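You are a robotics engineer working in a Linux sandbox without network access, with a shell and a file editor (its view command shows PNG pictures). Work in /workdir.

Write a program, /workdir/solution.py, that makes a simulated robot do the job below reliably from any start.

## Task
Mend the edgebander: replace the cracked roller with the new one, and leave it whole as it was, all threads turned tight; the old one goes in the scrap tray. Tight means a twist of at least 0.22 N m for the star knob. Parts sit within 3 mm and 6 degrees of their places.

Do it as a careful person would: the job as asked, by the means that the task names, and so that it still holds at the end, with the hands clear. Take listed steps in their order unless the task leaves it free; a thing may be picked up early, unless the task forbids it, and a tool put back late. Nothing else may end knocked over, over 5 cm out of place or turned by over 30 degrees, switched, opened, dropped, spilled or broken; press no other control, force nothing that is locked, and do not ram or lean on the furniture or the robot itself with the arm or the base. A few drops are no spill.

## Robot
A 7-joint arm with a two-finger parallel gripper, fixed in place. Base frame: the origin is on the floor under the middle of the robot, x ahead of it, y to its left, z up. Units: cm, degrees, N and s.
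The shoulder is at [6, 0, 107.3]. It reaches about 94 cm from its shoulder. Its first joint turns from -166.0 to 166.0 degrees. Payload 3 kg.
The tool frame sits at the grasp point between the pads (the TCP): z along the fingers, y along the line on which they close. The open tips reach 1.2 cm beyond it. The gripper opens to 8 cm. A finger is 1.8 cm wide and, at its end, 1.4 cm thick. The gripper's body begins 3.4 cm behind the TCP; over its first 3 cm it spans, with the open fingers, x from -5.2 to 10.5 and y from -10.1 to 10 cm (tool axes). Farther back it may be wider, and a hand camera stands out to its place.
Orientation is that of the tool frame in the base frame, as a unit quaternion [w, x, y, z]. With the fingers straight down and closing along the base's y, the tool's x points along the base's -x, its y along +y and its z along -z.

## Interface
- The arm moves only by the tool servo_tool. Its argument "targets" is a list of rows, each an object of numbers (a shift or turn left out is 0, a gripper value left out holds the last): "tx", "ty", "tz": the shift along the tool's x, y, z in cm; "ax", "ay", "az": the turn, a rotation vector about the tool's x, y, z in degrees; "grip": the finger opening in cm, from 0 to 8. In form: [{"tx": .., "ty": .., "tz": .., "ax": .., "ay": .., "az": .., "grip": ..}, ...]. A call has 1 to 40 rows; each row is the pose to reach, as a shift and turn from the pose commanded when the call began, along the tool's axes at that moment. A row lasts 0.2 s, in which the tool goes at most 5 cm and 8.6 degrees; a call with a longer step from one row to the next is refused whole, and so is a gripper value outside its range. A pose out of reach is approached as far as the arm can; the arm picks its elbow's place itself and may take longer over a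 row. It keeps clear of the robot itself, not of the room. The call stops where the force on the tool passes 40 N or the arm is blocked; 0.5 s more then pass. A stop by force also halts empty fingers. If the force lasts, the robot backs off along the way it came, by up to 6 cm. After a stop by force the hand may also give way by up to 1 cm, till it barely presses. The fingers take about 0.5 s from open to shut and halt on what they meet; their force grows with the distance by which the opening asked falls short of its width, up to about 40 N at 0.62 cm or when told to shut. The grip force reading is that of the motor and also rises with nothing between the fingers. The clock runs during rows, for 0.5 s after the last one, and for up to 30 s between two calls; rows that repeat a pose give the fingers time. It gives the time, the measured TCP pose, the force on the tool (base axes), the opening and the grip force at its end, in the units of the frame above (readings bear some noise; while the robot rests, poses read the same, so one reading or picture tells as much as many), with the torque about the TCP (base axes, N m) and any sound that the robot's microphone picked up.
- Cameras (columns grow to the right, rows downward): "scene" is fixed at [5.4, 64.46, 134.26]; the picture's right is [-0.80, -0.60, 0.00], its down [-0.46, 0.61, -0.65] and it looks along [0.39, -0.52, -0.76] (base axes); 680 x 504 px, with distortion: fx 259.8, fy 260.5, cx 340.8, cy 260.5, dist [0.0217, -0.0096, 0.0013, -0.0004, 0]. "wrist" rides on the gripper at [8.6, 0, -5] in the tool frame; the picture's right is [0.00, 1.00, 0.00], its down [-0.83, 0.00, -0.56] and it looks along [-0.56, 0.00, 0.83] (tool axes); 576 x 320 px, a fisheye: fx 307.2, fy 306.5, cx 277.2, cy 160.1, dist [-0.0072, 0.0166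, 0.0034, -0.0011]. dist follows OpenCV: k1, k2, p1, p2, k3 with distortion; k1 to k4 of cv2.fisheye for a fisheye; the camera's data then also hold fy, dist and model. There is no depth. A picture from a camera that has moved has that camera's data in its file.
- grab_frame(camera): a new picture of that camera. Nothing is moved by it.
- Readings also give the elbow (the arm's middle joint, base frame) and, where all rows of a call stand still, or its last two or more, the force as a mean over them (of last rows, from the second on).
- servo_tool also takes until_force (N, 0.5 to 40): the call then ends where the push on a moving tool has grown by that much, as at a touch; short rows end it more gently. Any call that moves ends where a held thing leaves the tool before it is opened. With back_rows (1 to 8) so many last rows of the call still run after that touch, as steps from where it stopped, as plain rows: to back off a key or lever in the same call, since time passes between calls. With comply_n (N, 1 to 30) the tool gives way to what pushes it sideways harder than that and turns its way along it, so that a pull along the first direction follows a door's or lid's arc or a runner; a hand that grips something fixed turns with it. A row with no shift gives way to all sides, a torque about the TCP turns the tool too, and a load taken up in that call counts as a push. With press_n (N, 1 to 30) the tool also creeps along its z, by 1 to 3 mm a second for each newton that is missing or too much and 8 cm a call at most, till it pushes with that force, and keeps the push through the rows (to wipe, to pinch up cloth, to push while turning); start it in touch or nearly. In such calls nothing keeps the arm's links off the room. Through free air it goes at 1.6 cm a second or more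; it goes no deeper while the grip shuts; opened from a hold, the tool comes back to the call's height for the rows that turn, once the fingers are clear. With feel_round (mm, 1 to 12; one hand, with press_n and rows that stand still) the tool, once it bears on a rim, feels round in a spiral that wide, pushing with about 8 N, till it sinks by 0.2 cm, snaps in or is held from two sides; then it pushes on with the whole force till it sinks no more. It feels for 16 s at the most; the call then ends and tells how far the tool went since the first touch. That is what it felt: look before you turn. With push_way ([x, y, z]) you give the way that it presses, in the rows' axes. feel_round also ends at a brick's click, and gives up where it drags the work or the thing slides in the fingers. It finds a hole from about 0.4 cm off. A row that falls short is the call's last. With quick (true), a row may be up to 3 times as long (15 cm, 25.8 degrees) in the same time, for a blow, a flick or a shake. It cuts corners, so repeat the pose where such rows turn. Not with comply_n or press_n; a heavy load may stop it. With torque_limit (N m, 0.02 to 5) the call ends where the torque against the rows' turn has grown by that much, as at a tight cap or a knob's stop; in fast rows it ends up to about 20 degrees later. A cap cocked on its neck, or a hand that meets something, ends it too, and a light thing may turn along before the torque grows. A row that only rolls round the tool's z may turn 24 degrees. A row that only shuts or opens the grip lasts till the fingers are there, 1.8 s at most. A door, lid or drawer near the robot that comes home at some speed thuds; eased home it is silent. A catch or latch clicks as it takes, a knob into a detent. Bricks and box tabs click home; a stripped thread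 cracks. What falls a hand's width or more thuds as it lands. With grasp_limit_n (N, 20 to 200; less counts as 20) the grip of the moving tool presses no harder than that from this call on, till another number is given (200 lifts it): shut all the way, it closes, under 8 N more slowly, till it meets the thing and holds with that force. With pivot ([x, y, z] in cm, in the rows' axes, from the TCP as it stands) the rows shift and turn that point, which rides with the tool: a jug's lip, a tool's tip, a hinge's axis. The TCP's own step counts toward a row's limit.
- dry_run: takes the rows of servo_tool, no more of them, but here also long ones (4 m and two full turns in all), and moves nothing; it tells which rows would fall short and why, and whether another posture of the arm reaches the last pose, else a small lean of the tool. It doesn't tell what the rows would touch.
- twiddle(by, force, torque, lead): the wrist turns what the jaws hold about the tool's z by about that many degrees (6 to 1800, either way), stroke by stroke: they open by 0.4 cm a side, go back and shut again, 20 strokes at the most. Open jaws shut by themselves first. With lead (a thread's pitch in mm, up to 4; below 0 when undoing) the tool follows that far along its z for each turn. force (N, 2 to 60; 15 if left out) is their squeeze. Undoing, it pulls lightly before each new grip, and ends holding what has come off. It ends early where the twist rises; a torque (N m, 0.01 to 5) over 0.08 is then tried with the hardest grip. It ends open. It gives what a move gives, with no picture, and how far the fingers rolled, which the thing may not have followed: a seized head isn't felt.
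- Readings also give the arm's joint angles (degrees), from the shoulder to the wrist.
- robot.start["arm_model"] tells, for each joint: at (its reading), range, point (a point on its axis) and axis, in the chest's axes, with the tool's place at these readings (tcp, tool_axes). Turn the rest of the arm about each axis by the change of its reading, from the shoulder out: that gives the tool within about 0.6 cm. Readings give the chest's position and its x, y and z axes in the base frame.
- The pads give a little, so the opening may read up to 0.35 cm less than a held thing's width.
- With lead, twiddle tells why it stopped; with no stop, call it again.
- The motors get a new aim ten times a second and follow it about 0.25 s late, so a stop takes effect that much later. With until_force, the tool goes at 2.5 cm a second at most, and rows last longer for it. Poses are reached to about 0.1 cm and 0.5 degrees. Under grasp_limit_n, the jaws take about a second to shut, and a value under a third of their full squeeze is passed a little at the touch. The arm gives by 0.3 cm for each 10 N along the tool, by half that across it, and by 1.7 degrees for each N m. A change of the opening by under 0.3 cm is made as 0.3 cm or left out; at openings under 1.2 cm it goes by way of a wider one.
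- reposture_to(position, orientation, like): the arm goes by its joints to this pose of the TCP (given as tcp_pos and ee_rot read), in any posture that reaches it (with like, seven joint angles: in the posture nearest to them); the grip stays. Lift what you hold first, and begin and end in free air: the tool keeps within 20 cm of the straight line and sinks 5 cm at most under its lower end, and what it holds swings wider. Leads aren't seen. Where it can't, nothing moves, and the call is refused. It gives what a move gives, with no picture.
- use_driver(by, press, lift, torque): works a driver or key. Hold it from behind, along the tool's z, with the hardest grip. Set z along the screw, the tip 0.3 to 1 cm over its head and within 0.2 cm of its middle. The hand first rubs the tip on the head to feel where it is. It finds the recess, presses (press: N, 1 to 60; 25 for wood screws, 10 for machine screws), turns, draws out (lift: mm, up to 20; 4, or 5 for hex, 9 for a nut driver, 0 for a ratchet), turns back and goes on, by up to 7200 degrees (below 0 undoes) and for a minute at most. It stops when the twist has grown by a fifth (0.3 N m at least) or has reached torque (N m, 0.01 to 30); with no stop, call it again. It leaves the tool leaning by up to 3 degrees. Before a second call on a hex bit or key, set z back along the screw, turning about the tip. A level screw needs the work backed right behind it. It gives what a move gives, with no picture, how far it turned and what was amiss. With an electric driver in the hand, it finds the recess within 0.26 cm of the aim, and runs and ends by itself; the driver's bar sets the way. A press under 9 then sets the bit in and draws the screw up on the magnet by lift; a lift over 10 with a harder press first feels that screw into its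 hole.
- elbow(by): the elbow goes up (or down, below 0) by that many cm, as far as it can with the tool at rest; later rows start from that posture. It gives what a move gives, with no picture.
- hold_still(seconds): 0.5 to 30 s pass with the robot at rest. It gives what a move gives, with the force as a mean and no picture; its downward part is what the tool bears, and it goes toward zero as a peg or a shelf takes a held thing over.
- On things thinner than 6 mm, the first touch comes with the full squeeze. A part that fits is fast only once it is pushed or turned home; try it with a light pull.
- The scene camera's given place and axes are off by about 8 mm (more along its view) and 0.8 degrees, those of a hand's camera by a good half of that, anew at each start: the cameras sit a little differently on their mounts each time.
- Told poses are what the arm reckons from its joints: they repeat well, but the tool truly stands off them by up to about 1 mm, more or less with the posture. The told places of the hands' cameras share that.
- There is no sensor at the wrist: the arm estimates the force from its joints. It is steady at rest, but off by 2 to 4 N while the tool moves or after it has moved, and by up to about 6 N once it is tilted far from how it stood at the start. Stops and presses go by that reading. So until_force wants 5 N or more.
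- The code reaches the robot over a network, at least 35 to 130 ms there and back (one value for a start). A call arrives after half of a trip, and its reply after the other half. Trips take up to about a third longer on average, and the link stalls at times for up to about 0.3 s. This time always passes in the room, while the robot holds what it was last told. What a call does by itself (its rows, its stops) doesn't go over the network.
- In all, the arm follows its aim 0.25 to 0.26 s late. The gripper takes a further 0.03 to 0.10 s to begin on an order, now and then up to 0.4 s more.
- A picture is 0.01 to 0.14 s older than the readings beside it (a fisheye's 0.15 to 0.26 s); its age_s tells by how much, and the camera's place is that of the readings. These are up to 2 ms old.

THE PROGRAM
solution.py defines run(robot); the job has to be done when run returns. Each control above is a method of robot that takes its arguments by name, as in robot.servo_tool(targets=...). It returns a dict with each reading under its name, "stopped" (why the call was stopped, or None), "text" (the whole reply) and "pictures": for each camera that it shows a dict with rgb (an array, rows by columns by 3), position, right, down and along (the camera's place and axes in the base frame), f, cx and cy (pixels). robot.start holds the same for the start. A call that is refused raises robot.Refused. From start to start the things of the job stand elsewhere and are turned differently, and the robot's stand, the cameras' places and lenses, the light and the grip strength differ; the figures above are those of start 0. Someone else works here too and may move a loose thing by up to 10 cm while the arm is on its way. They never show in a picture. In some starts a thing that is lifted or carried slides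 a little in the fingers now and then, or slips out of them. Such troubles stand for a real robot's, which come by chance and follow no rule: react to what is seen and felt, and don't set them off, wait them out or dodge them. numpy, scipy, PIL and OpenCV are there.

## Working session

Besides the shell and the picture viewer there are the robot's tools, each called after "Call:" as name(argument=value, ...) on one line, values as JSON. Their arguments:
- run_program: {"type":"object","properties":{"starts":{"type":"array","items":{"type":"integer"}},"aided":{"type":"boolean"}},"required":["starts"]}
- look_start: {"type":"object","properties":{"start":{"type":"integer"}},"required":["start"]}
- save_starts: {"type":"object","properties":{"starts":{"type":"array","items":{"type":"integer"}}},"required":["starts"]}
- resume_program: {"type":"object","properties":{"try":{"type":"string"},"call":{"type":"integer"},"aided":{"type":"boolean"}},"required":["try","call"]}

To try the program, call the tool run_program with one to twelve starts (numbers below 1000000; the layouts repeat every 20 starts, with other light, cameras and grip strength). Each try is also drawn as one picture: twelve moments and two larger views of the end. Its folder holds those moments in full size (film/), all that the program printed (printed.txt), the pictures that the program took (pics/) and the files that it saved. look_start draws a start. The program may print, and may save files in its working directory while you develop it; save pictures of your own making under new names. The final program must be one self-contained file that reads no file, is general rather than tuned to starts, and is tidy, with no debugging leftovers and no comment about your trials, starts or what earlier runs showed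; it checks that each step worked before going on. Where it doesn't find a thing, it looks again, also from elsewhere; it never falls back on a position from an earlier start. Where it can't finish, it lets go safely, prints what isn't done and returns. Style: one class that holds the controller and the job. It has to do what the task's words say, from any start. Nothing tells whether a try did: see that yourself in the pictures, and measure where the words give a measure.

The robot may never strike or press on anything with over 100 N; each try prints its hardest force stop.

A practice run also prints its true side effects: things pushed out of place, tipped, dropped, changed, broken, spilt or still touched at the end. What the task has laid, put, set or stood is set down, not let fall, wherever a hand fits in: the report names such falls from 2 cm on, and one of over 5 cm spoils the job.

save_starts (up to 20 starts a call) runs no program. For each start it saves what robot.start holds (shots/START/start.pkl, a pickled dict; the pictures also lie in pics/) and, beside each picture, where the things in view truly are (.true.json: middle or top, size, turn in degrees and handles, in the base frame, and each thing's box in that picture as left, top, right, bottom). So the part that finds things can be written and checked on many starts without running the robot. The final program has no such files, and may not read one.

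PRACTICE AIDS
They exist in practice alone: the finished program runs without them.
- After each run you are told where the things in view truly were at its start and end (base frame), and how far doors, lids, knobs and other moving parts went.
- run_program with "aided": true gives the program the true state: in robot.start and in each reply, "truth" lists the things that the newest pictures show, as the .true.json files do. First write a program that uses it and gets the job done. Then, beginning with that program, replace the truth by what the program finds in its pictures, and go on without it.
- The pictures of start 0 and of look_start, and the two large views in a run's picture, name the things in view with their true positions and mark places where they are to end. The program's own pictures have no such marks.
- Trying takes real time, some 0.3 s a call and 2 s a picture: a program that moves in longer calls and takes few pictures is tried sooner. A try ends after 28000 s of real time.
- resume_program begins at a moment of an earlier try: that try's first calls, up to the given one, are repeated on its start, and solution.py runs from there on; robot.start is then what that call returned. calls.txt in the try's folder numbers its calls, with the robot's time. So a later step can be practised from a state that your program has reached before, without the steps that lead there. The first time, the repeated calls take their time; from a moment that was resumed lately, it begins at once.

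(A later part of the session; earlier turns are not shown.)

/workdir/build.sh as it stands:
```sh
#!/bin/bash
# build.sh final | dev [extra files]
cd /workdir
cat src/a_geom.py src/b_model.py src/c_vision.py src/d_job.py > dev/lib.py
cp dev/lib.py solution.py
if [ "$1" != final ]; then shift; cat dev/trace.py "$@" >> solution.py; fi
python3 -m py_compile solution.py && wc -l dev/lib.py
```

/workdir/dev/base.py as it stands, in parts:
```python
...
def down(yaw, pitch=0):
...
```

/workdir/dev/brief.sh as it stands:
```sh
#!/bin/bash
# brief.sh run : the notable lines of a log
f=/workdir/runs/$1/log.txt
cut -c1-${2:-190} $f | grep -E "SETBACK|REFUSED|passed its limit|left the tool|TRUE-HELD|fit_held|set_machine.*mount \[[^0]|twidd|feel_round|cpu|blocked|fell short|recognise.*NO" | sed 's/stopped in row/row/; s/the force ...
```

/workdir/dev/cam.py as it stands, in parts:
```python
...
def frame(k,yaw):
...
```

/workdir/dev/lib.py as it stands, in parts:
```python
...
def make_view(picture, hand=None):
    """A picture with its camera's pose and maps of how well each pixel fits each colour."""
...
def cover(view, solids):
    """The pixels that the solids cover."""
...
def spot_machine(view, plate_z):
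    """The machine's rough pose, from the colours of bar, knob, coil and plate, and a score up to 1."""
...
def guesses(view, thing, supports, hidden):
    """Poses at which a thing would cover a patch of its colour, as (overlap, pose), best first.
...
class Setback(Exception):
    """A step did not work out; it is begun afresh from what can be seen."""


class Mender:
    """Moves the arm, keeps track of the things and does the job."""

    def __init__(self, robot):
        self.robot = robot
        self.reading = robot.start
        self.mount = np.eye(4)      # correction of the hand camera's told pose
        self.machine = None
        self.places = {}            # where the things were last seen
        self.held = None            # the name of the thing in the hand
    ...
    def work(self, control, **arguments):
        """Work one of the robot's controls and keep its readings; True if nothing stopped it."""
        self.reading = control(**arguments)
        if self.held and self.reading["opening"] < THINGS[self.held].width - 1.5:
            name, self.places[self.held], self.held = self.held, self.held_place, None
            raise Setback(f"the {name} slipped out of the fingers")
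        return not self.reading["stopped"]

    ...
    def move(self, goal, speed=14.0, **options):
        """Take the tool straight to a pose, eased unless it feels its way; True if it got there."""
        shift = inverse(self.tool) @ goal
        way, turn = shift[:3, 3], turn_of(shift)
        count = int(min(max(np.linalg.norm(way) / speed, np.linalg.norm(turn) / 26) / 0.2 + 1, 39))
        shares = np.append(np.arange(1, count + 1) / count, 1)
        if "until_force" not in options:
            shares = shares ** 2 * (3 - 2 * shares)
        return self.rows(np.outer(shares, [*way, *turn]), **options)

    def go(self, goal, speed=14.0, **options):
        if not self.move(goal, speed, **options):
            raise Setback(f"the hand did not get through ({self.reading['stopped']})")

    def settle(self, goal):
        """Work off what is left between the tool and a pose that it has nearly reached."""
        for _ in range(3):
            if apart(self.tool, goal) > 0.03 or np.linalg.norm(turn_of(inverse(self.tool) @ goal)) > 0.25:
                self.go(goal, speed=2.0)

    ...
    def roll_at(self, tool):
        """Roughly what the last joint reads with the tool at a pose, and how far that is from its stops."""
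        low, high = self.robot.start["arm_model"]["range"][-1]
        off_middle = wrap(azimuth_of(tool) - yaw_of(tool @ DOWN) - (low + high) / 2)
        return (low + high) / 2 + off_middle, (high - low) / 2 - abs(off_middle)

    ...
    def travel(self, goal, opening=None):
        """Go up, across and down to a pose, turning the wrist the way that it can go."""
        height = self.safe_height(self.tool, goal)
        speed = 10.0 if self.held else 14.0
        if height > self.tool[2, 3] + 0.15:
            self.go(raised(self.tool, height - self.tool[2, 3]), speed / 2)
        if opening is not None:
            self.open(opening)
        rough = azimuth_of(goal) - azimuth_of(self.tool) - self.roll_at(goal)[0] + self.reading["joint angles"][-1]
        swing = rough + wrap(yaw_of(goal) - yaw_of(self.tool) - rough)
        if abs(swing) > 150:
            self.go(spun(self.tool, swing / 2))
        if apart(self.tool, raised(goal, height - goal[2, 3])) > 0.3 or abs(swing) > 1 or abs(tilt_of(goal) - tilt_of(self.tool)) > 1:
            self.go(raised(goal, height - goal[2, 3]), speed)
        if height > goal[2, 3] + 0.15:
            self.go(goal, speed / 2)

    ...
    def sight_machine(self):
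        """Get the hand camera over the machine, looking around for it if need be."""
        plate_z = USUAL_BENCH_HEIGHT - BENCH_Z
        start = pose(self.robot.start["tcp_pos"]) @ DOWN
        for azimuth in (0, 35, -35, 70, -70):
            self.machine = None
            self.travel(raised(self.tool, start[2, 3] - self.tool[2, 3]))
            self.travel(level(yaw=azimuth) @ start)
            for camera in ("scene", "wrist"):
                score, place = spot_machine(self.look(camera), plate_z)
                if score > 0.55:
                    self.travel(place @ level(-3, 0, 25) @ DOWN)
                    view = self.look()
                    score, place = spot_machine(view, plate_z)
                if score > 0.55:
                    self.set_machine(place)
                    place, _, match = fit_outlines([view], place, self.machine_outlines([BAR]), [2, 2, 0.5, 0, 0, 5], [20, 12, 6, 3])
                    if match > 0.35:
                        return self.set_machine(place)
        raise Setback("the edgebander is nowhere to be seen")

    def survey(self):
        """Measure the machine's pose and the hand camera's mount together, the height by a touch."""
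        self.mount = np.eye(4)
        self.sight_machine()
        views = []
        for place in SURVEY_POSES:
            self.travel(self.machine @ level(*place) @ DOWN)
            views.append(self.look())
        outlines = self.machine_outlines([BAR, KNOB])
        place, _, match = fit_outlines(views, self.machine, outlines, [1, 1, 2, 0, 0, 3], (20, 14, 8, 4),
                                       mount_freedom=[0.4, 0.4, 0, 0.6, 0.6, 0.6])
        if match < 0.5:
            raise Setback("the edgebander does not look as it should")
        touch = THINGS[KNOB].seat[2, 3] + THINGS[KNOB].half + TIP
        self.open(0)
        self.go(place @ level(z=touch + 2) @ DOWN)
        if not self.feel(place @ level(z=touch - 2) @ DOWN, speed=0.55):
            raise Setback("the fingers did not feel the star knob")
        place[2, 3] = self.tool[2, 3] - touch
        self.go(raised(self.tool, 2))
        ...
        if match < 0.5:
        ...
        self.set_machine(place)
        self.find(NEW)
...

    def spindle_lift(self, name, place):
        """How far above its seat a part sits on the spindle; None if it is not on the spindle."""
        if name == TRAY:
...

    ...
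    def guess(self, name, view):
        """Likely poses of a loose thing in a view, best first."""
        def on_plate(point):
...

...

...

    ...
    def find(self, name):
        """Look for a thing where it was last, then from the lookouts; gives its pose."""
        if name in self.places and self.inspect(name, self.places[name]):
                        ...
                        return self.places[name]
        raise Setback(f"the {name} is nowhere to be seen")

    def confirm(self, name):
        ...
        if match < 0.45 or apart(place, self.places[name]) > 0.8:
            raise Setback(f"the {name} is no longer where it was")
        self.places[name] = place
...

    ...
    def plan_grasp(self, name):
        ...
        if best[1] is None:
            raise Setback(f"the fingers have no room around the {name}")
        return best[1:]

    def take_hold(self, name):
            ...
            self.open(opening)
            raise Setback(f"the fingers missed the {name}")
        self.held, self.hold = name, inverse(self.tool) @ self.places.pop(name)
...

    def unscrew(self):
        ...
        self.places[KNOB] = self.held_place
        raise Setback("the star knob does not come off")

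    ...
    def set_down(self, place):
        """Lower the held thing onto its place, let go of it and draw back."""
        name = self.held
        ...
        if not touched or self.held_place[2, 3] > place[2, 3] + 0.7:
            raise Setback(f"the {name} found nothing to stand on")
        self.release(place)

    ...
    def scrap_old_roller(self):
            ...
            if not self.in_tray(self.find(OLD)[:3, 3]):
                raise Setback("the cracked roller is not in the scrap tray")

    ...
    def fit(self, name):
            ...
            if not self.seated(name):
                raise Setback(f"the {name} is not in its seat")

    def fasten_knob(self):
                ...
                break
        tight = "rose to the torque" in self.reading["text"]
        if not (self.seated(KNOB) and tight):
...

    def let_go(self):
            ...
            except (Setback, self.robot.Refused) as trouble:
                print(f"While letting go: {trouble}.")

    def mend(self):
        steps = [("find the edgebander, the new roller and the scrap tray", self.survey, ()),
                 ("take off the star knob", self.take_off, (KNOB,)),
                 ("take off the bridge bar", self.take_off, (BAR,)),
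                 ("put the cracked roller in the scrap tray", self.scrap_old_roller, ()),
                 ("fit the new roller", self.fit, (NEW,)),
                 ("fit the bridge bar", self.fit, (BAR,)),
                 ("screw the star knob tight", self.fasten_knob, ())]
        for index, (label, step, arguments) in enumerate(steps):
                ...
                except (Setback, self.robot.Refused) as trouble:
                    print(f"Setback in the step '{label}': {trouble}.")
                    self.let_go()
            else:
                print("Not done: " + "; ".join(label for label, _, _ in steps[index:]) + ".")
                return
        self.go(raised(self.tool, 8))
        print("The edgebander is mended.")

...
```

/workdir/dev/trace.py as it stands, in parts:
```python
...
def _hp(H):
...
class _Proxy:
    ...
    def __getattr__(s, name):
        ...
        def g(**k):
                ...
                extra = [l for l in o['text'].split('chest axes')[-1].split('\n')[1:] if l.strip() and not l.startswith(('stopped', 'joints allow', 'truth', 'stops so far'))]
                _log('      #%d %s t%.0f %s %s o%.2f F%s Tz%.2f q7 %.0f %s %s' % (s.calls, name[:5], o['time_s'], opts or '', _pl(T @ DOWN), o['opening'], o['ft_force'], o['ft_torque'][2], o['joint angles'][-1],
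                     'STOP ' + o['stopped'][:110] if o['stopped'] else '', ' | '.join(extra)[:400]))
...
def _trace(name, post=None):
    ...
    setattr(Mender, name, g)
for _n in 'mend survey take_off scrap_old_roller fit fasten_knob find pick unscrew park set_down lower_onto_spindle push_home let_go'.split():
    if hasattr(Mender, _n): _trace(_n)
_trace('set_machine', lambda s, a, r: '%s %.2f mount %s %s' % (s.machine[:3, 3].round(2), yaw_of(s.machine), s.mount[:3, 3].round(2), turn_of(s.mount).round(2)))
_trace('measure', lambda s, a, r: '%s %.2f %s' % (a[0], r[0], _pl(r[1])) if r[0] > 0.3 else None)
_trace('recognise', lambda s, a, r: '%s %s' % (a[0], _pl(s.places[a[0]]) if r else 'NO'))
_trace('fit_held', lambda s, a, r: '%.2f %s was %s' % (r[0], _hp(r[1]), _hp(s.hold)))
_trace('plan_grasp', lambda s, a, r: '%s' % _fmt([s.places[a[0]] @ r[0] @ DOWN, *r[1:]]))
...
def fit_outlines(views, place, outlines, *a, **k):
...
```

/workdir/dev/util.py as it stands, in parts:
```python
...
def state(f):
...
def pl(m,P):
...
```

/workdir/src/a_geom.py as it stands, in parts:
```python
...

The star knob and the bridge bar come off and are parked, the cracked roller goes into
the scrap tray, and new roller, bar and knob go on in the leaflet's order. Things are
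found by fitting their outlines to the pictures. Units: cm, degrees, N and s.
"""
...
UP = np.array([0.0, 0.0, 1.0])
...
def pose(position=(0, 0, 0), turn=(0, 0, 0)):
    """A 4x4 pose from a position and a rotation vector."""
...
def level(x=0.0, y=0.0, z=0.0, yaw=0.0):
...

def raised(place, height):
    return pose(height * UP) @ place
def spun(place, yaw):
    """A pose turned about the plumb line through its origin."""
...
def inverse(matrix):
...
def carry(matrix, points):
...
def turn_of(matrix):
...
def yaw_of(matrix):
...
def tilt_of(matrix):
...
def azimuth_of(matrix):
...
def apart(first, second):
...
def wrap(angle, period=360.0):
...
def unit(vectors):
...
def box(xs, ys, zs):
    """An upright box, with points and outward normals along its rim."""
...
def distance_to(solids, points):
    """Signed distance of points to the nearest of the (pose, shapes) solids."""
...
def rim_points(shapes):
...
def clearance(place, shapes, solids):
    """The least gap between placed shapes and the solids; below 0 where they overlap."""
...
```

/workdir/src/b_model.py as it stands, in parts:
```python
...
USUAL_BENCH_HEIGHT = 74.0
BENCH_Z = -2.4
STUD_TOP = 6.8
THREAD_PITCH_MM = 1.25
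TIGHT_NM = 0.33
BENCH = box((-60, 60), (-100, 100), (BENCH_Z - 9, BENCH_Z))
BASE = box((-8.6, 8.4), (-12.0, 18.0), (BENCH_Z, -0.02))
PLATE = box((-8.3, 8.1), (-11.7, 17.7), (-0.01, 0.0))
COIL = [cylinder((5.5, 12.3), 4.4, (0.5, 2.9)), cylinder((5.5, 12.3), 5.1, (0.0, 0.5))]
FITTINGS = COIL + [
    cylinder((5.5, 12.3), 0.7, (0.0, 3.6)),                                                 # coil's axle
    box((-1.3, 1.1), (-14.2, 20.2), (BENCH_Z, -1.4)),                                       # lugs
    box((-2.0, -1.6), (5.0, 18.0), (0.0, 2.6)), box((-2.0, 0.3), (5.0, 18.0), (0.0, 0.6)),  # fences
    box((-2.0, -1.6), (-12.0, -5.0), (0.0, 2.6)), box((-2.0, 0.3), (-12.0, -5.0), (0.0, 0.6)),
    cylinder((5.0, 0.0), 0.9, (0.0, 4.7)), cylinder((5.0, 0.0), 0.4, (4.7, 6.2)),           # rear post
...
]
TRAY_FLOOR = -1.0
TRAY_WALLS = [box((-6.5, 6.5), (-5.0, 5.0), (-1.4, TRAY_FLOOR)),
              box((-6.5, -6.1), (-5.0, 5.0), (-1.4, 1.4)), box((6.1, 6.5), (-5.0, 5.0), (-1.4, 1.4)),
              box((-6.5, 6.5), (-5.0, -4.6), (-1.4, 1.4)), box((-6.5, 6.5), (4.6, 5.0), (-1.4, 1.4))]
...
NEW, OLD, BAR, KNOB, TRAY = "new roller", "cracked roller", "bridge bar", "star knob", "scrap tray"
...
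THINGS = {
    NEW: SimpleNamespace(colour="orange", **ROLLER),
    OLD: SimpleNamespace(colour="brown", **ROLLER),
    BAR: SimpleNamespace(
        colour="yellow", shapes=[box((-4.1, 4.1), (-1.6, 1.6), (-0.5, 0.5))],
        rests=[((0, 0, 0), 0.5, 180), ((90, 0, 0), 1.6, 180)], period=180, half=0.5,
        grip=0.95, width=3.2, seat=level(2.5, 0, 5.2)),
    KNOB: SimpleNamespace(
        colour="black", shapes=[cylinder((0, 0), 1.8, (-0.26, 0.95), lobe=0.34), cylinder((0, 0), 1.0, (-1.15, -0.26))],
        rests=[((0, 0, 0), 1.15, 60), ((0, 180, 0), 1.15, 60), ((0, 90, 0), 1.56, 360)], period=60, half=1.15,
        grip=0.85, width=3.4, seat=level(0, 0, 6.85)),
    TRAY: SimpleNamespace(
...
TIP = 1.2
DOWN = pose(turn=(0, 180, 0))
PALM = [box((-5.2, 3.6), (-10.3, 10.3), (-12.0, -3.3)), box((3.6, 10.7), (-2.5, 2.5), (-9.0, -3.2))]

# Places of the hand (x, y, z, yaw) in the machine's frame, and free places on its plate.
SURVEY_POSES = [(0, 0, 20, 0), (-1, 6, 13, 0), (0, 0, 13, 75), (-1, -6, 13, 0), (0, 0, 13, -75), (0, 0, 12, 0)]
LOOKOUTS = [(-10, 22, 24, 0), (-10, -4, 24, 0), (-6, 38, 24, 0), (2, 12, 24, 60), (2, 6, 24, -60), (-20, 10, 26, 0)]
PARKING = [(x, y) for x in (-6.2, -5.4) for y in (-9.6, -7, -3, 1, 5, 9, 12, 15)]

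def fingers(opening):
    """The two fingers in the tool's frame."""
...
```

```bash
cd /workdir && python3 - <<'E'
p='src/b_model.py'; s=open(p).read()
s=s.replace("TIGHT_NM = 0.33","TIGHT_NM = 0.45")
s=s.replace("grip=0.95, width=3.2","grip=0.9, width=3.2")
s=s.replace("rests=[((0, 0, 0), 1.15, 60), ((0, 180, 0), 1.15, 60), ((0, 90, 0), 1.56, 360)], period=60, half=1.15,\n        grip=0.85, width=3.4, seat=level(0, 0, 6.85)),",
 "rests=[((0, 0, 0), 1.15, 60), ((0, 180, 0), 1.15, 60), ((0, 90, 0), 1.56, 360), ((0, 58, 0), 1.46, 360)],\n        period=60, half=1.15, grip=0.85, width=3.4, seat=level(0, 0, 6.85)),")
s=s.replace("PALM = [box((-5.2, 3.6), (-10.3, 10.3), (-12.0, -3.3)), box((3.6, 10.7), (-2.5, 2.5), (-9.0, -3.2))]",
"""PALM = [box((-3.4, 3.4), (-10.3, 10.3), (-12.0, -3.3)), box((-5.2, -3.4), (-4.0, 4.0), (-12.0, -3.3)),
        box((3.4, 10.7), (-2.5, 2.5), (-9.0, -3.2))]""")
s=s.replace("PARKING = [(x, y) for x in (-6.2, -5.4) for y in (-9.6, -7, -3, 1, 5, 9, 12, 15)]","PARKING = [(-6.2, y) for y in (-9.5, -7, -4, 0, 4, 8, 12, 15)]")
open(p,'w').write(s)
p='src/a_geom.py'; s=open(p).read()
s=s.replace('''def raised(place''','''def pitched(angle):
    return pose(turn=(0, angle, 0))


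def raised(place''')
open(p,'w').write(s)
E
cat > src/d_job.py <<'E'
# ---------------------------------------------------------------- the controller and the job

class Setback(Exception):
    """A step did not work out; it is begun afresh from what can be seen."""


class Mender:
    """Moves the arm, keeps track of the things and does the job."""

    def __init__(self, robot):
        self.robot = robot
        self.reading = robot.start
        self.mount = np.eye(4)      # correction of the hand camera's told pose
        self.machine = None
        self.places = {}            # where the things were last seen
        self.held = None            # the name of the thing in the hand
        self.hold = None            # its pose in the tool's frame

    # ------------------------------------------------------------ moving

    @property
    def tool(self):
        turn = Rotation.from_quat(np.roll(self.reading["ee_rot"], -1))
        return pose(self.reading["tcp_pos"], turn.as_rotvec(degrees=True))

    @property
    def held_place(self):
        return self.tool @ self.hold

    def work(self, control, **arguments):
        """Work one of the robot's controls and keep its readings; True if nothing stopped it."""
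        self.reading = control(**arguments)
        if self.held and self.reading["opening"] < 1.5:
            name, self.places[self.held], self.held = self.held, self.held_place, None
            raise Setback(f"the {name} slipped out of the fingers")
        return not self.reading["stopped"]

    def rows(self, steps, **options):
        rows = [dict(zip(("tx", "ty", "tz", "ax", "ay", "az"), map(float, step))) for step in steps]
        return self.work(self.robot.servo_tool, targets=rows, **options)

    def move(self, goal, speed, **options):
        """Take the tool straight to a pose, eased unless it feels its way; True if it got there."""
        shift = inverse(self.tool) @ goal
        way, turn = shift[:3, 3], turn_of(shift)
        count = int(min(max(np.linalg.norm(way) / speed, np.linalg.norm(turn) / 26) / 0.2 + 1, 39))
        shares = np.append(np.arange(1, count + 1) / count, 1)
        if "until_force" not in options:
            shares = shares ** 2 * (3 - 2 * shares)
        return self.rows(np.outer(shares, [*way, *turn]), **options)

    def go(self, goal, speed=14.0, **options):
        if not self.move(goal, speed, **options):
            raise Setback(f"the hand did not get through ({self.reading['stopped']})")

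    def settle(self, goal):
        """Work off what is left between the tool and a pose that it has nearly reached."""
        for _ in range(3):
            if apart(self.tool, goal) > 0.04 or np.linalg.norm(turn_of(inverse(self.tool) @ goal)) > 0.4:
                self.go(goal, 2.0)

    def feel(self, height, force=6.0, speed=0.75):
        """Creep up or down till something pushes back; True if it did."""
        return not self.move(raised(self.tool, height), speed, until_force=force)

    def open(self, opening):
        self.held = None
        if abs(opening - self.reading["opening"]) > 0.15:
            self.work(self.robot.servo_tool, targets=[{"grip": float(min(opening, 8))}])

    def shut(self, name):
        """Close the jaws on a thing, gently where they are to meet it."""
        width, before = THINGS[name].width, self.reading["opening"]
        steps = np.arange(min(before - 0.35, width + 0.35), width - 0.8, -0.35)
        if not self.work(self.robot.servo_tool, targets=[{"grip": float(grip)} for grip in [*steps, 0]]):
            self.work(self.robot.servo_tool, targets=[{"grip": 0}])
        if abs(self.reading["opening"] - width) > 0.65:
            self.open(before)
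            raise Setback(f"the fingers missed the {name}")

    def roll_at(self, tool):
        """Roughly what the last joint reads with the tool at a pose, and how far that is from its stops."""
        low, high = self.robot.start["arm_model"]["range"][-1]
        off_middle = wrap(azimuth_of(tool) - heading_of(tool) - (low + high) / 2)
        return (low + high) / 2 + off_middle, (high - low) / 2 - abs(off_middle)

    def solids(self, but=None):
        things = [(place, TRAY_WALLS if name == TRAY else THINGS[name].shapes)
                  for name, place in self.places.items() if name != but]
        return [(self.machine, [BENCH, BASE, *FITTINGS]), *things]

    def room(self, tool, opening, but=None):
        return clearance(tool, PALM + fingers(opening), self.solids(but))

    def lifted_clear(self, tool):
        """A pose, raised as far as the hand and what it holds need to pass over everything."""
        if self.machine is None:
            return tool
        if not self.held:
            tool = raised(tool, max(self.machine[2, 3] + OVERHEAD - tool[2, 3], 0))
        while self.room(tool, self.reading["opening"]) < 1.0 or (
                self.held and clearance(tool @ self.hold, THINGS[self.held].shapes, self.solids()) < 1.2):
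            tool = raised(tool, 0.4)
        return tool

    def travel(self, goal, opening=None):
        """Go up, across and down to a pose, turning the wrist the way that it can go."""
        start, speed = self.tool, 10.0 if self.held else 14.0
        rough = azimuth_of(goal) - azimuth_of(start) - self.roll_at(goal)[0] + self.reading["joint angles"][-1]
        swing = rough + wrap(heading_of(goal) - heading_of(start) - rough)
        way, lean = goal[:3, 3] - start[:3, 3], turn_of(inverse(spun(start, swing)) @ goal)

        def on_route(share):
            tool = pose(share * way) @ spun(start, share * swing) @ pose(turn=share * lean)
            return raised(tool, height - tool[2, 3])

        height, effort = max(start[2, 3], goal[2, 3]), np.linalg.norm(way[:2]) + (abs(swing) + np.linalg.norm(lean)) / 10
        for share in np.linspace(0, 1, int(effort / 1.5) + 2):
            height = self.lifted_clear(on_route(share))[2, 3]
        if height > start[2, 3] + 0.15:
            self.go(on_route(0), speed / 2)
        if opening is not None:
            self.open(opening)
        if effort > 0.3:
            for share in np.linspace(0, 1, int(abs(swing) / (150 if np.linalg.norm(lean) < 5 else 45)) + 2)[1:]:
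                self.go(on_route(share), speed)
        if self.machine is not None and goal[2, 3] < min(height - 0.15, self.machine[2, 3] + OVERHEAD - 0.5):
            self.go(goal, 2.5, until_force=10)
        elif goal[2, 3] < height - 0.15:
            self.go(goal, speed / 2)

    # ------------------------------------------------------------ seeing

    def look(self, camera="wrist"):
        picture = self.robot.grab_frame(camera=camera)["pictures"][camera]
        if camera != "wrist":
            return make_view(picture)
        view = make_view(picture, [(self.tool, fingers(self.reading["opening"]))])
        view.camera = view.camera @ self.mount
        return view

    def screens(self, place, but=None):
        """All that may hide a thing from the camera, in the thing's own frame."""
        held = [(self.held_place, THINGS[self.held].shapes)] if self.held else []
        return [(inverse(place) @ where, shapes) for where, shapes in self.solids(but) + held]

    def machine_outlines(self, *names):
        """The outlines of the plate and of the named parts in their seats."""
        return [(np.eye(4), [PLATE], "bright", self.screens(self.machine))] + [
            (THINGS[name].seat, THINGS[name].shapes, THINGS[name].colour, self.screens(self.machine, name)) for name in names]

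    def set_machine(self, place):
        self.machine = place
        self.places = {name: place @ THINGS[name].seat for name in (OLD, BAR, KNOB)}

    def sight_machine(self):
        """Get the hand camera over the machine, looking around for it if need be."""
        plate_z = USUAL_BENCH_HEIGHT - BENCH_Z
        home = pose(self.robot.start["tcp_pos"]) @ DOWN
        for azimuth in (0, 35, -35, 70, -70):
            self.machine = None
            self.travel(level(yaw=azimuth) @ home, 8.0)
            for camera in ("scene", "wrist"):
                score, place = spot_machine(self.look(camera), plate_z)
                if score > 0.55:
                    self.travel(place @ level(-3, 0, 25) @ DOWN)
                    view = self.look()
                    score, place = spot_machine(view, plate_z)
                if score > 0.55:
                    self.set_machine(place)
                    place, _, match = fit_outlines([view], place, self.machine_outlines(BAR), [2, 2, 0.5, 0, 0, 5], (20, 12, 6, 3))
                    if match > 0.35:
                        return self.set_machine(place)
        raise Setback("the edgebander is nowhere to be seen")

    def survey(self):
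        """Measure the machine's pose and the hand camera's mount together, the height by a touch."""
        self.mount = np.eye(4)
        self.sight_machine()
        views = []
        for place in SURVEY_POSES:
            self.travel(self.machine @ level(*place) @ DOWN)
            views.append(self.look())
        outlines = self.machine_outlines(BAR, KNOB)
        place, _, match = fit_outlines(views, self.machine, outlines, [1, 1, 2, 0, 0, 3], (20, 14, 8, 4),
                                       mount_freedom=[0.4, 0.4, 0, 0.6, 0.6, 0.6])
        if match < 0.5:
            raise Setback("the edgebander does not look as it should")
        touch = THINGS[KNOB].seat[2, 3] + THINGS[KNOB].half + TIP
        self.open(0)
        self.go(place @ level(z=touch + 2) @ DOWN)
        if not self.feel(-4, speed=0.55):
            raise Setback("the fingers did not feel the star knob")
        place[2, 3] = self.tool[2, 3] - touch
        self.go(raised(self.tool, 2))
        place, self.mount, match = fit_outlines(views, place, outlines, [1, 1, 0, 0, 0, 3], (20, 14, 8, 4, 3, 2.5),
                                                mount_freedom=[0.4, 0.4, 0.6, 0.6, 0.6, 0.6])
        if match < 0.5:
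            raise Setback("the edgebander does not look as it should")
        self.set_machine(place)

    def spindle_lift(self, name, place):
        """How far above its seat a part sits on the spindle; None if it is not on the spindle."""
        if name == TRAY:
            return None
        shift = (inverse(self.machine) @ place)[:3, 3] - THINGS[name].seat[:3, 3]
        return shift[2] if np.linalg.norm(shift[:2]) < 0.6 and shift[2] > -0.6 else None

    def in_tray(self, point):
        return TRAY in self.places and bool(np.all(np.abs(carry(inverse(self.places[TRAY]), point)[:2]) < TRAY_INSIDE))

    def guess(self, name, view):
        """Likely poses of a loose thing in a view, best first."""
        def on_plate(point):
            return distance_to([(self.machine, [BASE])], np.append(point[:2], z - 1)) < 0

        def on_bench(point):
            x, y, _ = carry(inverse(self.machine), point)
            return -25 < x < 25 and -30 < y < 60 and not on_plate(point) and (name == TRAY or not self.in_tray(point))

        z = self.machine[2, 3]
        supports = [(z + BENCH_Z, on_bench)]
        if name != TRAY:
            supports += [(z, on_plate), (z + BENCH_Z + THINGS[TRAY].half + TRAY_FLOOR, self.in_tray)]
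        hidden = cover(view, view.hand + [(self.machine, COIL)])
        return [place for overlap, place in guesses(view, THINGS[name], supports, hidden) if overlap > 0.45]

    def measure(self, name, views, start, freedom=None):
        """Fit a thing to views, by default as it rests; gives how well it matches and its pose."""
        thing = THINGS[name]
        if freedom is None:
            yaw = 0 if thing.period == 0 and tilt_of(start) < 5 else 10
            freedom = [1, 1, 0.03, 0, 0, yaw] if self.spindle_lift(name, start) is None else [0.04, 0.1, 0.4, 0, 0, yaw]
        outline = (np.eye(4), thing.shapes, thing.colour, self.screens(start, name))
        place, _, match = fit_outlines(views, start, [outline], freedom, (14, 8, 4, 3), level(yaw=heading_of(self.tool)))
        return match, place

    def recognise(self, name, views):
        """Find a thing in near views, lying, leaning or on the spindle, and note its pose; True if it is there."""
        thing = THINGS[name]
        starts = [place for view in views for place in self.guess(name, view)[:4]]
        if name != TRAY:
            starts += [self.machine @ thing.seat @ level(z=lift, yaw=yaw)
                       for lift in np.arange(0, entry_of(name) + 0.4, 0.6) for yaw in ((0, 20, 40) if name == KNOB else (0,))]
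        fits = sorted((self.measure(name, views, start) for start in starts), key=lambda fit: -fit[0])
        if fits and fits[0][0] < 0.75 and name != TRAY:
            leaning = [self.measure(name, views, place, [1, 1, 1, 15, 15, 15]) for _, place in fits[:4]]
            fits += [(match - 0.15, place) for match, place in leaning]
        match, place = max(fits, key=lambda fit: fit[0], default=(0, None))
        there = match > (0.4 if name == TRAY else 0.55)
        if there:
            self.places[name] = place
        return there

    def still_there(self, name, view, enough):
        """Measure a thing where it is thought to be; True if it has not moved."""
        match, place = self.measure(name, [view], self.places[name])
        there = match > enough and apart(place, self.places[name]) < 0.6
        if there:
            self.places[name] = place
        return there

    def look_over(self, place, aside=0.0):
        height = max(place[2, 3] + 8, self.machine[2, 3] + OVERHEAD)
        self.travel(level(*place[:2, 3], height, yaw_of(self.machine)) @ level(0, aside) @ DOWN, 7.0)
        return self.look()

    def inspect(self, name, rough):
        """Look from two sides at a place where a thing may be; True if it is there or close by."""
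        for _ in range(3):
            if not self.recognise(name, [self.look_over(rough, aside) for aside in (-4, 4)]):
                return False
            if apart(rough, self.places[name]) < 5:
                return True
            rough = self.places[name]
        return False

    def find(self, name):
        """Look for a thing where it was last, then from the lookouts; gives its pose."""
        if name in self.places:
            if self.still_there(name, self.look_over(self.places[name]), 0.5 if name == TRAY else 0.75):
                return self.places[name]
            if self.inspect(name, self.places.pop(name)):
                return self.places[name]
        tried = []
        for lookout in LOOKOUTS:
            self.travel(self.machine @ level(*lookout) @ DOWN, 8.0)
            for rough in self.guess(name, self.look())[:3] + self.guess(name, self.look("scene"))[:2]:
                if all(apart(rough, other) > 3 for other in tried):
                    tried.append(rough)
                    if self.inspect(name, rough):
                        return self.places[name]
        self.places.pop(name, None)
        raise Setback(f"the {name} is nowhere to be seen")

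    def measure_hold(self, view):
        """See how the held thing sits in the fingers; it mostly slides along them."""
        thing = THINGS[self.held]
        place, _, match = fit_outlines([view], self.held_place, [(np.eye(4), thing.shapes, thing.colour, [])],
                                       [0.02, 0.1, 0.4, 0, 0, 2 if thing.period else 0], (24, 14, 8, 4, 3), self.tool)
        if match < 0.45:
            raise Setback(f"the {self.held} sits askew in the fingers")
        self.hold = inverse(self.tool) @ place
        return match

    # ------------------------------------------------------------ handling

    def grasps(self, name):
        """Ways to take a thing with the jaws closing level, as (cost, pose of the tool)."""
        thing, place = THINGS[name], self.places[name]
        if tilt_of(place) > 90 and name != KNOB:
            place = self.places[name] = place @ pose(turn=(180, 0, 0))
        upright = tilt_of(place) < 8 or tilt_of(place) > 172
        if name == BAR:
            yaws = [(yaw_of(place) + turn, 0) for turn in (0, 180)]
        elif not upright:
            yaws = [(np.degrees(np.arctan2(place[1, 2], place[0, 2])) + turn, 0) for turn in (0, 180)]
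        elif name == KNOB:
            yaws = [(yaw_of(place) + turn, 0.0 if turn % 60 else 0.25) for turn in range(0, 360, 30)]
        else:
            yaws = [(yaw_of(self.machine) + turn, 0) for turn in range(0, 360, 15)]
        for yaw, cost in yaws:
            for pitch in (0, -15, 15, -30, 30, 40, 50):
                if upright or name == BAR:
                    point = place[:3, 3] + (thing.grip + min(abs(pitch), 30) / 120) * UP
                else:
                    point = place[:3, 3] + (0.2 if name == KNOB else 0.5) * thing.half * place[:3, 2] + 0.3 * UP
                tool = level(*point, yaw) @ pitched(pitch) @ DOWN
                askew = tilt_of(inverse(tool @ DOWN) @ place)
                to_rear = max(-tool[:3, 2] @ self.machine[:3, 0], 0)
                yield cost + abs(wrap(yaw - yaw_of(self.machine))) / 300 + askew / 30 + 0.3 * (askew > 3) + to_rear, tool

    def plan_grasp(self, name):
        """The tool's pose in the thing's frame and the opening that suit best and leave the hand room."""
        best = (-np.inf, None, None)
        for cost, tool in sorted(self.grasps(name), key=lambda grasp: grasp[0]):
            for spare in (2.0, 1.0):
                if self.roll_at(tool)[1] > 15 and 0.5 - cost > best[0]:
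                    opening = THINGS[name].width + spare
                    room = self.room(raised(tool, 0.3), opening, name)
                    worth = min(room, 0.5) - cost - (2 - spare) / 10
                    if room > 0.2 and worth > best[0]:
                        best = (worth, inverse(self.places[name]) @ tool, opening)
        if best[1] is None:
            raise Setback(f"the fingers have no room around the {name}")
        return best[1:]

    def turn_knob(self, by, torque):
        """Turn the knob on its thread with the fingers around it; gives the robot's report."""
        if self.held:
            self.places[KNOB], self.held = self.held_place, None
        self.shut(KNOB)
        self.work(self.robot.twiddle, by=by, lead=float(np.sign(by) * THREAD_PITCH_MM), torque=torque)
        return self.reading["text"]

    def take_knob(self):
        self.shut(KNOB)
        self.held = KNOB
        del self.places[KNOB]

    def pick(self, name):
        """Find a thing, take it, unscrew it if need be and lift it free, looking at it on the way down."""
        lift = self.spindle_lift(name, self.find(name))
        grasp, opening = self.plan_grasp(name)
        self.travel(raised(self.places[name] @ grasp, 5.5), opening)
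        for height, speed in ((2.5, 2.5), (0, 1.5)):
            if not self.still_there(name, self.look(), 0.45) and lift is None:
                raise Setback(f"the {name} is no longer where it was")
            self.go(raised(self.places[name] @ grasp, height), speed, until_force=8)
        self.settle(self.places[name] @ grasp)
        self.shut(name)
        self.held, self.hold = name, inverse(self.tool) @ self.places.pop(name)
        self.hold[1, 3] = 0
        if lift is not None and name == KNOB:
            if not any("come off" in self.turn_knob(-1080, 1.0) for _ in range(6)):
                raise Setback("the star knob does not come off")
            self.take_knob()
        way = 1.0 if lift is None else entry_of(name) + 1.0 - self.spindle_height()
        if not self.move(raised(self.tool, way), 2.5, until_force=15):
            self.release()
            raise Setback(f"the {name} is stuck")

    def spindle_height(self):
        """How far the held part is above its seat."""
        return self.held_place[2, 3] - self.machine[2, 3] - THINGS[self.held].seat[2, 3]

    def pick_square(self, name):
        """Pick a part so that it hangs upright in the upright hand, standing it up first if need be."""
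        for _ in range(5):
            self.pick(name)
            if tilt_of(self.hold @ DOWN) < 3 or tilt_of(inverse(DOWN) @ self.hold) < 3:
                return
            self.park()
        raise Setback(f"the {name} does not stand up")

    def release(self):
        self.places[self.held] = self.held_place
        self.open(self.reading["opening"] + 1.2)
        self.go(raised(self.tool, 3), 5)

    def set_down(self, place):
        """Lower the held thing onto its place, let go of it and draw back."""
        name = self.held
        self.travel(raised(place, 1.5) @ inverse(self.hold))
        if not self.feel(-2.3):
            raise Setback(f"the {name} found nothing to stand on")
        self.release()
        self.places[name][2, 3] = place[2, 3]

    def park(self):
        """Set the held thing down on the plate, as upright as it goes, where it and the hand have most room."""
        thing, solids = THINGS[self.held], self.solids()
        axis = DOWN[:3, :3] @ self.hold[:3, 2]
        upright = -np.degrees(np.arctan2(axis[0], axis[2]))
        best = (-np.inf, None)
        for pitch in {float(np.clip(upright, -limit, limit)) for limit in (15, 30, 40, 50)}:
            for yaw in (0, 20, -20) if abs(pitch) < 20 else (0, 45, -45, 90, -90, 135):
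                turned = level(yaw=yaw_of(self.machine) + yaw) @ pitched(pitch) @ DOWN @ self.hold
                turned[:3, 3] = 0
                foot = thing.half if tilt_of(turned) < 8 else -carry(turned, rim_points(thing.shapes))[:, 2].min()
                for x, y in PARKING:
                    place = pose(carry(self.machine, (x, y, foot))) @ turned
                    tool = place @ inverse(self.hold)
                    gap = min(self.room(raised(tool, 0.3), thing.width + 1.4), clearance(raised(place, 0.5), thing.shapes, solids))
                    alone = min(apart(place, other) for other in [self.machine, *self.places.values()])
                    to_rear = max(-tool[:3, 2] @ self.machine[:3, 0], 0)
                    worth = 10 * min(gap, 0.45) + min(alone, 9) / 10 - tilt_of(place) / 20 - abs(yaw) / 200 - 3 * to_rear
                    if self.roll_at(tool)[1] > 15 and worth > best[0]:
                        best = (worth, place)
        self.set_down(best[1])

    def facing(self, place):
        """A place for the held thing, turned as its shape allows to bring the camera to the machine's front."""
        turn = wrap(yaw_of(self.machine) - heading_of(place @ inverse(self.hold)))
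        return spun(place, turn - (wrap(turn, 180) if self.held == BAR else 0))

    def feel_round(self):
        self.rows(np.zeros((2, 6)), press_n=10, feel_round=4)

    def thread_onto_spindle(self):
        """Bring the held part over the spindle, aim by a picture of both and get the stud into its hole."""
        entry = entry_of(self.held)
        seat = self.facing(self.machine @ THINGS[self.held].seat)
        self.travel(raised(seat, entry + 1.3) @ inverse(self.hold))
        view = self.look()
        self.measure_hold(view)
        machine, _, match = fit_outlines([view], self.machine, self.machine_outlines(), [0.1, 0.1, 0, 0, 0, 0], (6, 4, 3))
        if match > 0.4:
            seat = machine @ inverse(self.machine) @ seat
        self.settle(raised(seat, entry + 0.6) @ inverse(self.hold))
        if self.feel(-1.4, 7, 0.5) and self.spindle_height() > entry - 0.15:
            self.feel_round()

    # ------------------------------------------------------------ the steps

    def find_spares(self):
        self.find(NEW)
        self.find(TRAY)

    def take_off(self, name):
        self.pick(name)
        self.park()
        if self.spindle_lift(name, self.find(name)) is not None:
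            raise Setback(f"the {name} is still on the spindle")

    def scrap_old_roller(self):
        for _ in range(3):
            self.find(TRAY)
            if self.in_tray(self.find(OLD)[:3, 3]) and self.places[OLD][2, 3] < self.places[TRAY][2, 3] + 1.7:
                return
            self.pick_square(OLD)
            place = self.facing(raised(self.places[TRAY], TRAY_FLOOR + THINGS[OLD].half))
            short_of_it = pose(10 * unit((self.held_place - place)[:3, 3] * (1, 1, 0))) @ raised(place, 3.6)
            self.travel(self.lifted_clear(short_of_it @ inverse(self.hold)))
            self.travel(raised(place, 3.6) @ inverse(self.hold))
            if not self.still_there(TRAY, self.look(), 0.25):
                raise Setback("the scrap tray is no longer where it was")
            self.set_down(place)
        raise Setback("the cracked roller is not in the scrap tray")

    def seated(self, name):
        lift = self.spindle_lift(name, self.find(name))
        return lift is not None and abs(lift) < 0.3

    def fit(self, name):
        if self.seated(name):
            return
        self.pick_square(name)
        self.thread_onto_spindle()
        for _ in range(5):
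            before = self.spindle_height()
            self.feel(-before - 0.3, 8, 1.0)
            if self.spindle_height() < 0.7:
                break
            if before - self.spindle_height() < 0.15:
                self.feel_round()
        else:
            raise Setback(f"the {name} does not go down the spindle")
        self.release()
        if not self.seated(name):
            raise Setback(f"the {name} is not in its seat")

    def fasten_knob(self):
        self.pick_square(KNOB)
        self.thread_onto_spindle()
        self.turn_knob(360, TIGHT_NM)
        self.take_knob()
        gripped = self.tool
        if not self.feel(0.7, 7):
            raise Setback("the star knob has not caught the thread")
        self.go(gripped, 1.0)
        tight = any("rose to the torque" in self.turn_knob(1080, TIGHT_NM) for _ in range(5))
        self.places[KNOB] = self.machine @ THINGS[KNOB].seat
        if not (self.seated(KNOB) and tight):
            raise Setback("the star knob is not tight in its seat")

    def let_go(self):
        """Set down what is held, on the plate or else where it is, and take the empty hand up."""
        def set_down_here():
            if any(self.feel(-6, speed=1.0) for _ in range(4)):
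                self.release()

        for action in (self.park, set_down_here, self.release, None):
            try:
                if action is None:
                    self.go(self.lifted_clear(raised(self.tool, 2)), 5)
                elif self.held:
                    action()
            except (Setback, self.robot.Refused) as trouble:
                print(f"While letting go: {trouble}.")

    def mend(self):
        steps = [("find the edgebander", self.survey, ()),
                 ("find the new roller and the scrap tray", self.find_spares, ()),
                 ("take off the star knob", self.take_off, (KNOB,)),
                 ("take off the bridge bar", self.take_off, (BAR,)),
                 ("put the cracked roller in the scrap tray", self.scrap_old_roller, ()),
                 ("fit the new roller", self.fit, (NEW,)),
                 ("fit the bridge bar", self.fit, (BAR,)),
                 ("screw the star knob tight", self.fasten_knob, ()),
                 ("see that the cracked roller is still in the tray", self.scrap_old_roller, ())]
        for index, (label, step, arguments) in enumerate(steps):
            for _ in range(ATTEMPTS):
                try:
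                    step(*arguments)
                    break
                except (Setback, self.robot.Refused) as trouble:
                    print(f"Setback in the step '{label}': {trouble}.")
                    self.let_go()
            else:
                print("Not done: " + "; ".join(label for label, _, _ in steps[index:]) + ".")
                return
        self.let_go()
        print("The edgebander is mended.")


def run(robot):
    Mender(robot).mend()
E
python3 - <<'E'
p='/workdir/src/b_model.py'; s=open(p).read()
s=s.replace("TRAY_FLOOR = -1.0\n","TRAY_FLOOR = -1.0\nTRAY_INSIDE = (6.1, 4.6)\n")
s=s.replace("# Places of the hand","ATTEMPTS = 6\nOVERHEAD = 11.0     # the TCP's height over the plate at which the empty hand passes over all parts\n\n# Places of the hand")
s=s.rstrip('\n')+'''


def heading_of(tool):
    """The way that the hand camera faces, from the line on which the jaws close."""
    return float(np.degrees(np.arctan2(-tool[0, 1], tool[1, 1])))


def entry_of(name):
    """How far above its seat a part is when its underside is level with the stud's top."""
    return STUD_TOP + THINGS[name].half - THINGS[name].seat[2, 3]


'''
open(p,'w').write(s)
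p='/workdir/src/d_job.py'; s=open(p).read()
s=s.replace("if tilt_of(self.hold @ DOWN) < 3 or tilt_of(inverse(DOWN) @ self.hold) < 3:","if tilt_of(DOWN @ self.hold) < 3:")
open(p,'w').write(s)
p='/workdir/dev/trace.py'; s=open(p).read()
s=s.replace("'mend survey take_off scrap_old_roller fit fasten_knob find pick unscrew park set_down lower_onto_spindle push_home let_go'","'mend survey take_off scrap_old_roller fit fasten_knob find inspect pick park set_down thread_onto_spindle let_go'")
s=s.replace("""_trace('fit_held', lambda s, a, r: '%.2f %s was %s' % (r[0], _hp(r[1]), _hp(s.hold)))""","""_trace('measure_hold', lambda s, a, r: '%.2f %s' % (r, _hp(s.hold)))""")
s=s.replace("if r[0] > 0.3 else None","if r[0] > 0.3 or len(a[1]) == 1 else None")
open(p,'w').write(s)
E
sed -i 's/fit_held/measure_hold/' dev/brief.sh; ./build.sh dev
cat > dev/t8.py <<'E'
from util import *
import time
m,v=state('/workdir/runs/010_start0/p044.pkl')
print({k:pl(m,P) for k,P in m.places.items()})
base=dict(m.places)
def plan(name,P):
    m.places=dict(base); m.places[name]=m.machine@P
    try: g,o=m.plan_grasp(name)
    except Setback: return None
    T=m.places[name]@g
    return wrap(heading_of(T)-yaw_of(m.machine)), tilt_of(T@DOWN)*np.sign(-T[2,0] if abs(T[2,0])>1e-3 else 1), o, T
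def table(name,f,us,vs):
    t=time.time()
    for u in us:
        print('%5.1f'%u,end=' ')
        for vv in vs:
            r=plan(name,f(u,vv)); print('   ---    ' if r is None else '%4.0f/%3.0f%s '%(r[0],r[1],' ' if r[2]>THINGS[name].width+1.5 else 'n'),end='')
        print()
    print('%.2f s each'%((time.time()-t)/len(us)/len(vs)))
vs=[-10,-7,-4,-2,0,2,4,7,10,15]
print('knob'); table(KNOB,lambda u,v:level(u,v,1.15,50),[-7,-5,-3.9],vs)
print('knob'); table(KNOB,lambda u,v:level(u,v,1.15,15),[-5,-3.9],vs)
base.pop(KNOB); base.pop(BAR)
print('bar'); table(BAR,lambda u,v:level(u,v,.5,0),[-7.5,-6.3],vs)
print('bar90'); table(BAR,lambda u,v:level(u,v,.5,90),[-6.3,-5],vs)
base.pop(NEW)
print('roller'); table(NEW,lambda u,v:level(u,v,2.1,0),[-6.3,-4.3,4],vs)
print('lying u'); table(NEW,lambda u,v:level(u,v,2.1,0)@pitched(90),[-6.3,-4.3,4],vs)
print('lying v'); table(NEW,lambda u,v:level(u,v,2.1,90)@pitched(90),[-6.3,-4.3,4],vs)
E
cd dev; python3 t8.py
```

```text
1043 dev/lib.py
{'scrap tray': '(2.48 27.11 -0.96 y80.1 t0.0)', 'star knob': '(-6.47 11.94 1.11 y49.5 t0.0)', 'cracked roller': '(2.40 27.08 0.16 y0.1 t0.0)', 'new roller': '(0.01 -0.03 2.46 y-0.0 t0.0)', 'bridge bar': '(2.50 0.02 5.17 y0.1 t0.0)'}
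knob
 -7.0   20/  0    20/  0    20/  0    20/ 15    20/ 15    20/ 15   -40/  0   -40/  0   -40/  0    20/  0  
 -5.0   20/  0    20/ 15    20/ 15    20/ 15    20/ 15   -10/ 15    20/ 15   -10/  0   -10/  0    20/  0  
 -3.9    ---     -10/ 30     ---       ---      20/ 30     ---       ---       ---       ---     -10/  0  
0.29 s each
knob
 -5.0   15/  0    15/  0   -15/ 15    15/ 15   -15/ 15   -15/ 15   -15/ 15   -15/ 15   -15/  0   -15/  0  
 -3.9   15/  0   -15/ 30     ---       ---     -15/ 30     ---       ---      15/ 30     ---       ---    
0.36 s each
bar
 -7.5   -0/  0    -0/  0    -0/  0    -0/  0    -0/  0    -0/  0    -0/  0    -0/  0    -0/  0    -0/  0  
 -6.3   -0/  0    -0/  0    -0/  0    -0/  0    -0/  0    -0/  0    -0/  0    -0/  0    -0/  0    -0/  0  
0.01 s each
bar90
 -6.3    ---       ---       ---     -90/-30n    ---      90/-30n    ---       ---       ---       ---    
 -5.0    ---       ---       ---       ---       ---       ---       ---       ---       ---       ---    
0.15 s each
roller
 -6.3   -0/  0    -0/  0    -0/  0    -0/  0    -0/  0    -0/  0    -0/  0    -0/  0    -0/  0    -0/  0  
 -4.3   -0/  0    -0/  0    -0/  0    -0/  0    -0/  0    -0/  0    -0/  0    -0/  0    -0/  0    -0/  0  
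  4.0  -15/  0   -15/  0   -90/  0    30/  0    -0/  0   -30/  0    90/  0    60/  0     ---       ---    
0.16 s each
lying u
 -6.3    0/  0     0/  0     0/ 15     0/ 15     0/ 15     0/ 15     0/ 15     0/  0     0/  0     0/-15  
 -4.3    ---       ---       ---       ---       0/ 30     ---       ---       ---       ---       0/  0  
  4.0    0/-50     0/-50     ---       0/-50     0/-40     ---       ---       ---       ---       ---    
0.11 s each
lying v
 -6.3  -90/  0n  -90/  0n   90/ 30   -90/-40    90/-40    90/-40   -90/  0n  -90/  0n   90/  0n   90/  0n 
 -4.3   90/-30   -90/ 15   -90/-30     ---       ---      90/-30    90/-30    90/-30    90/-30    90/-50  
  4.0   90/-15    90/  0   -90/-30     ---       ---      90/-15    90/-15     ---       ---       ---    
0.09 s each
```

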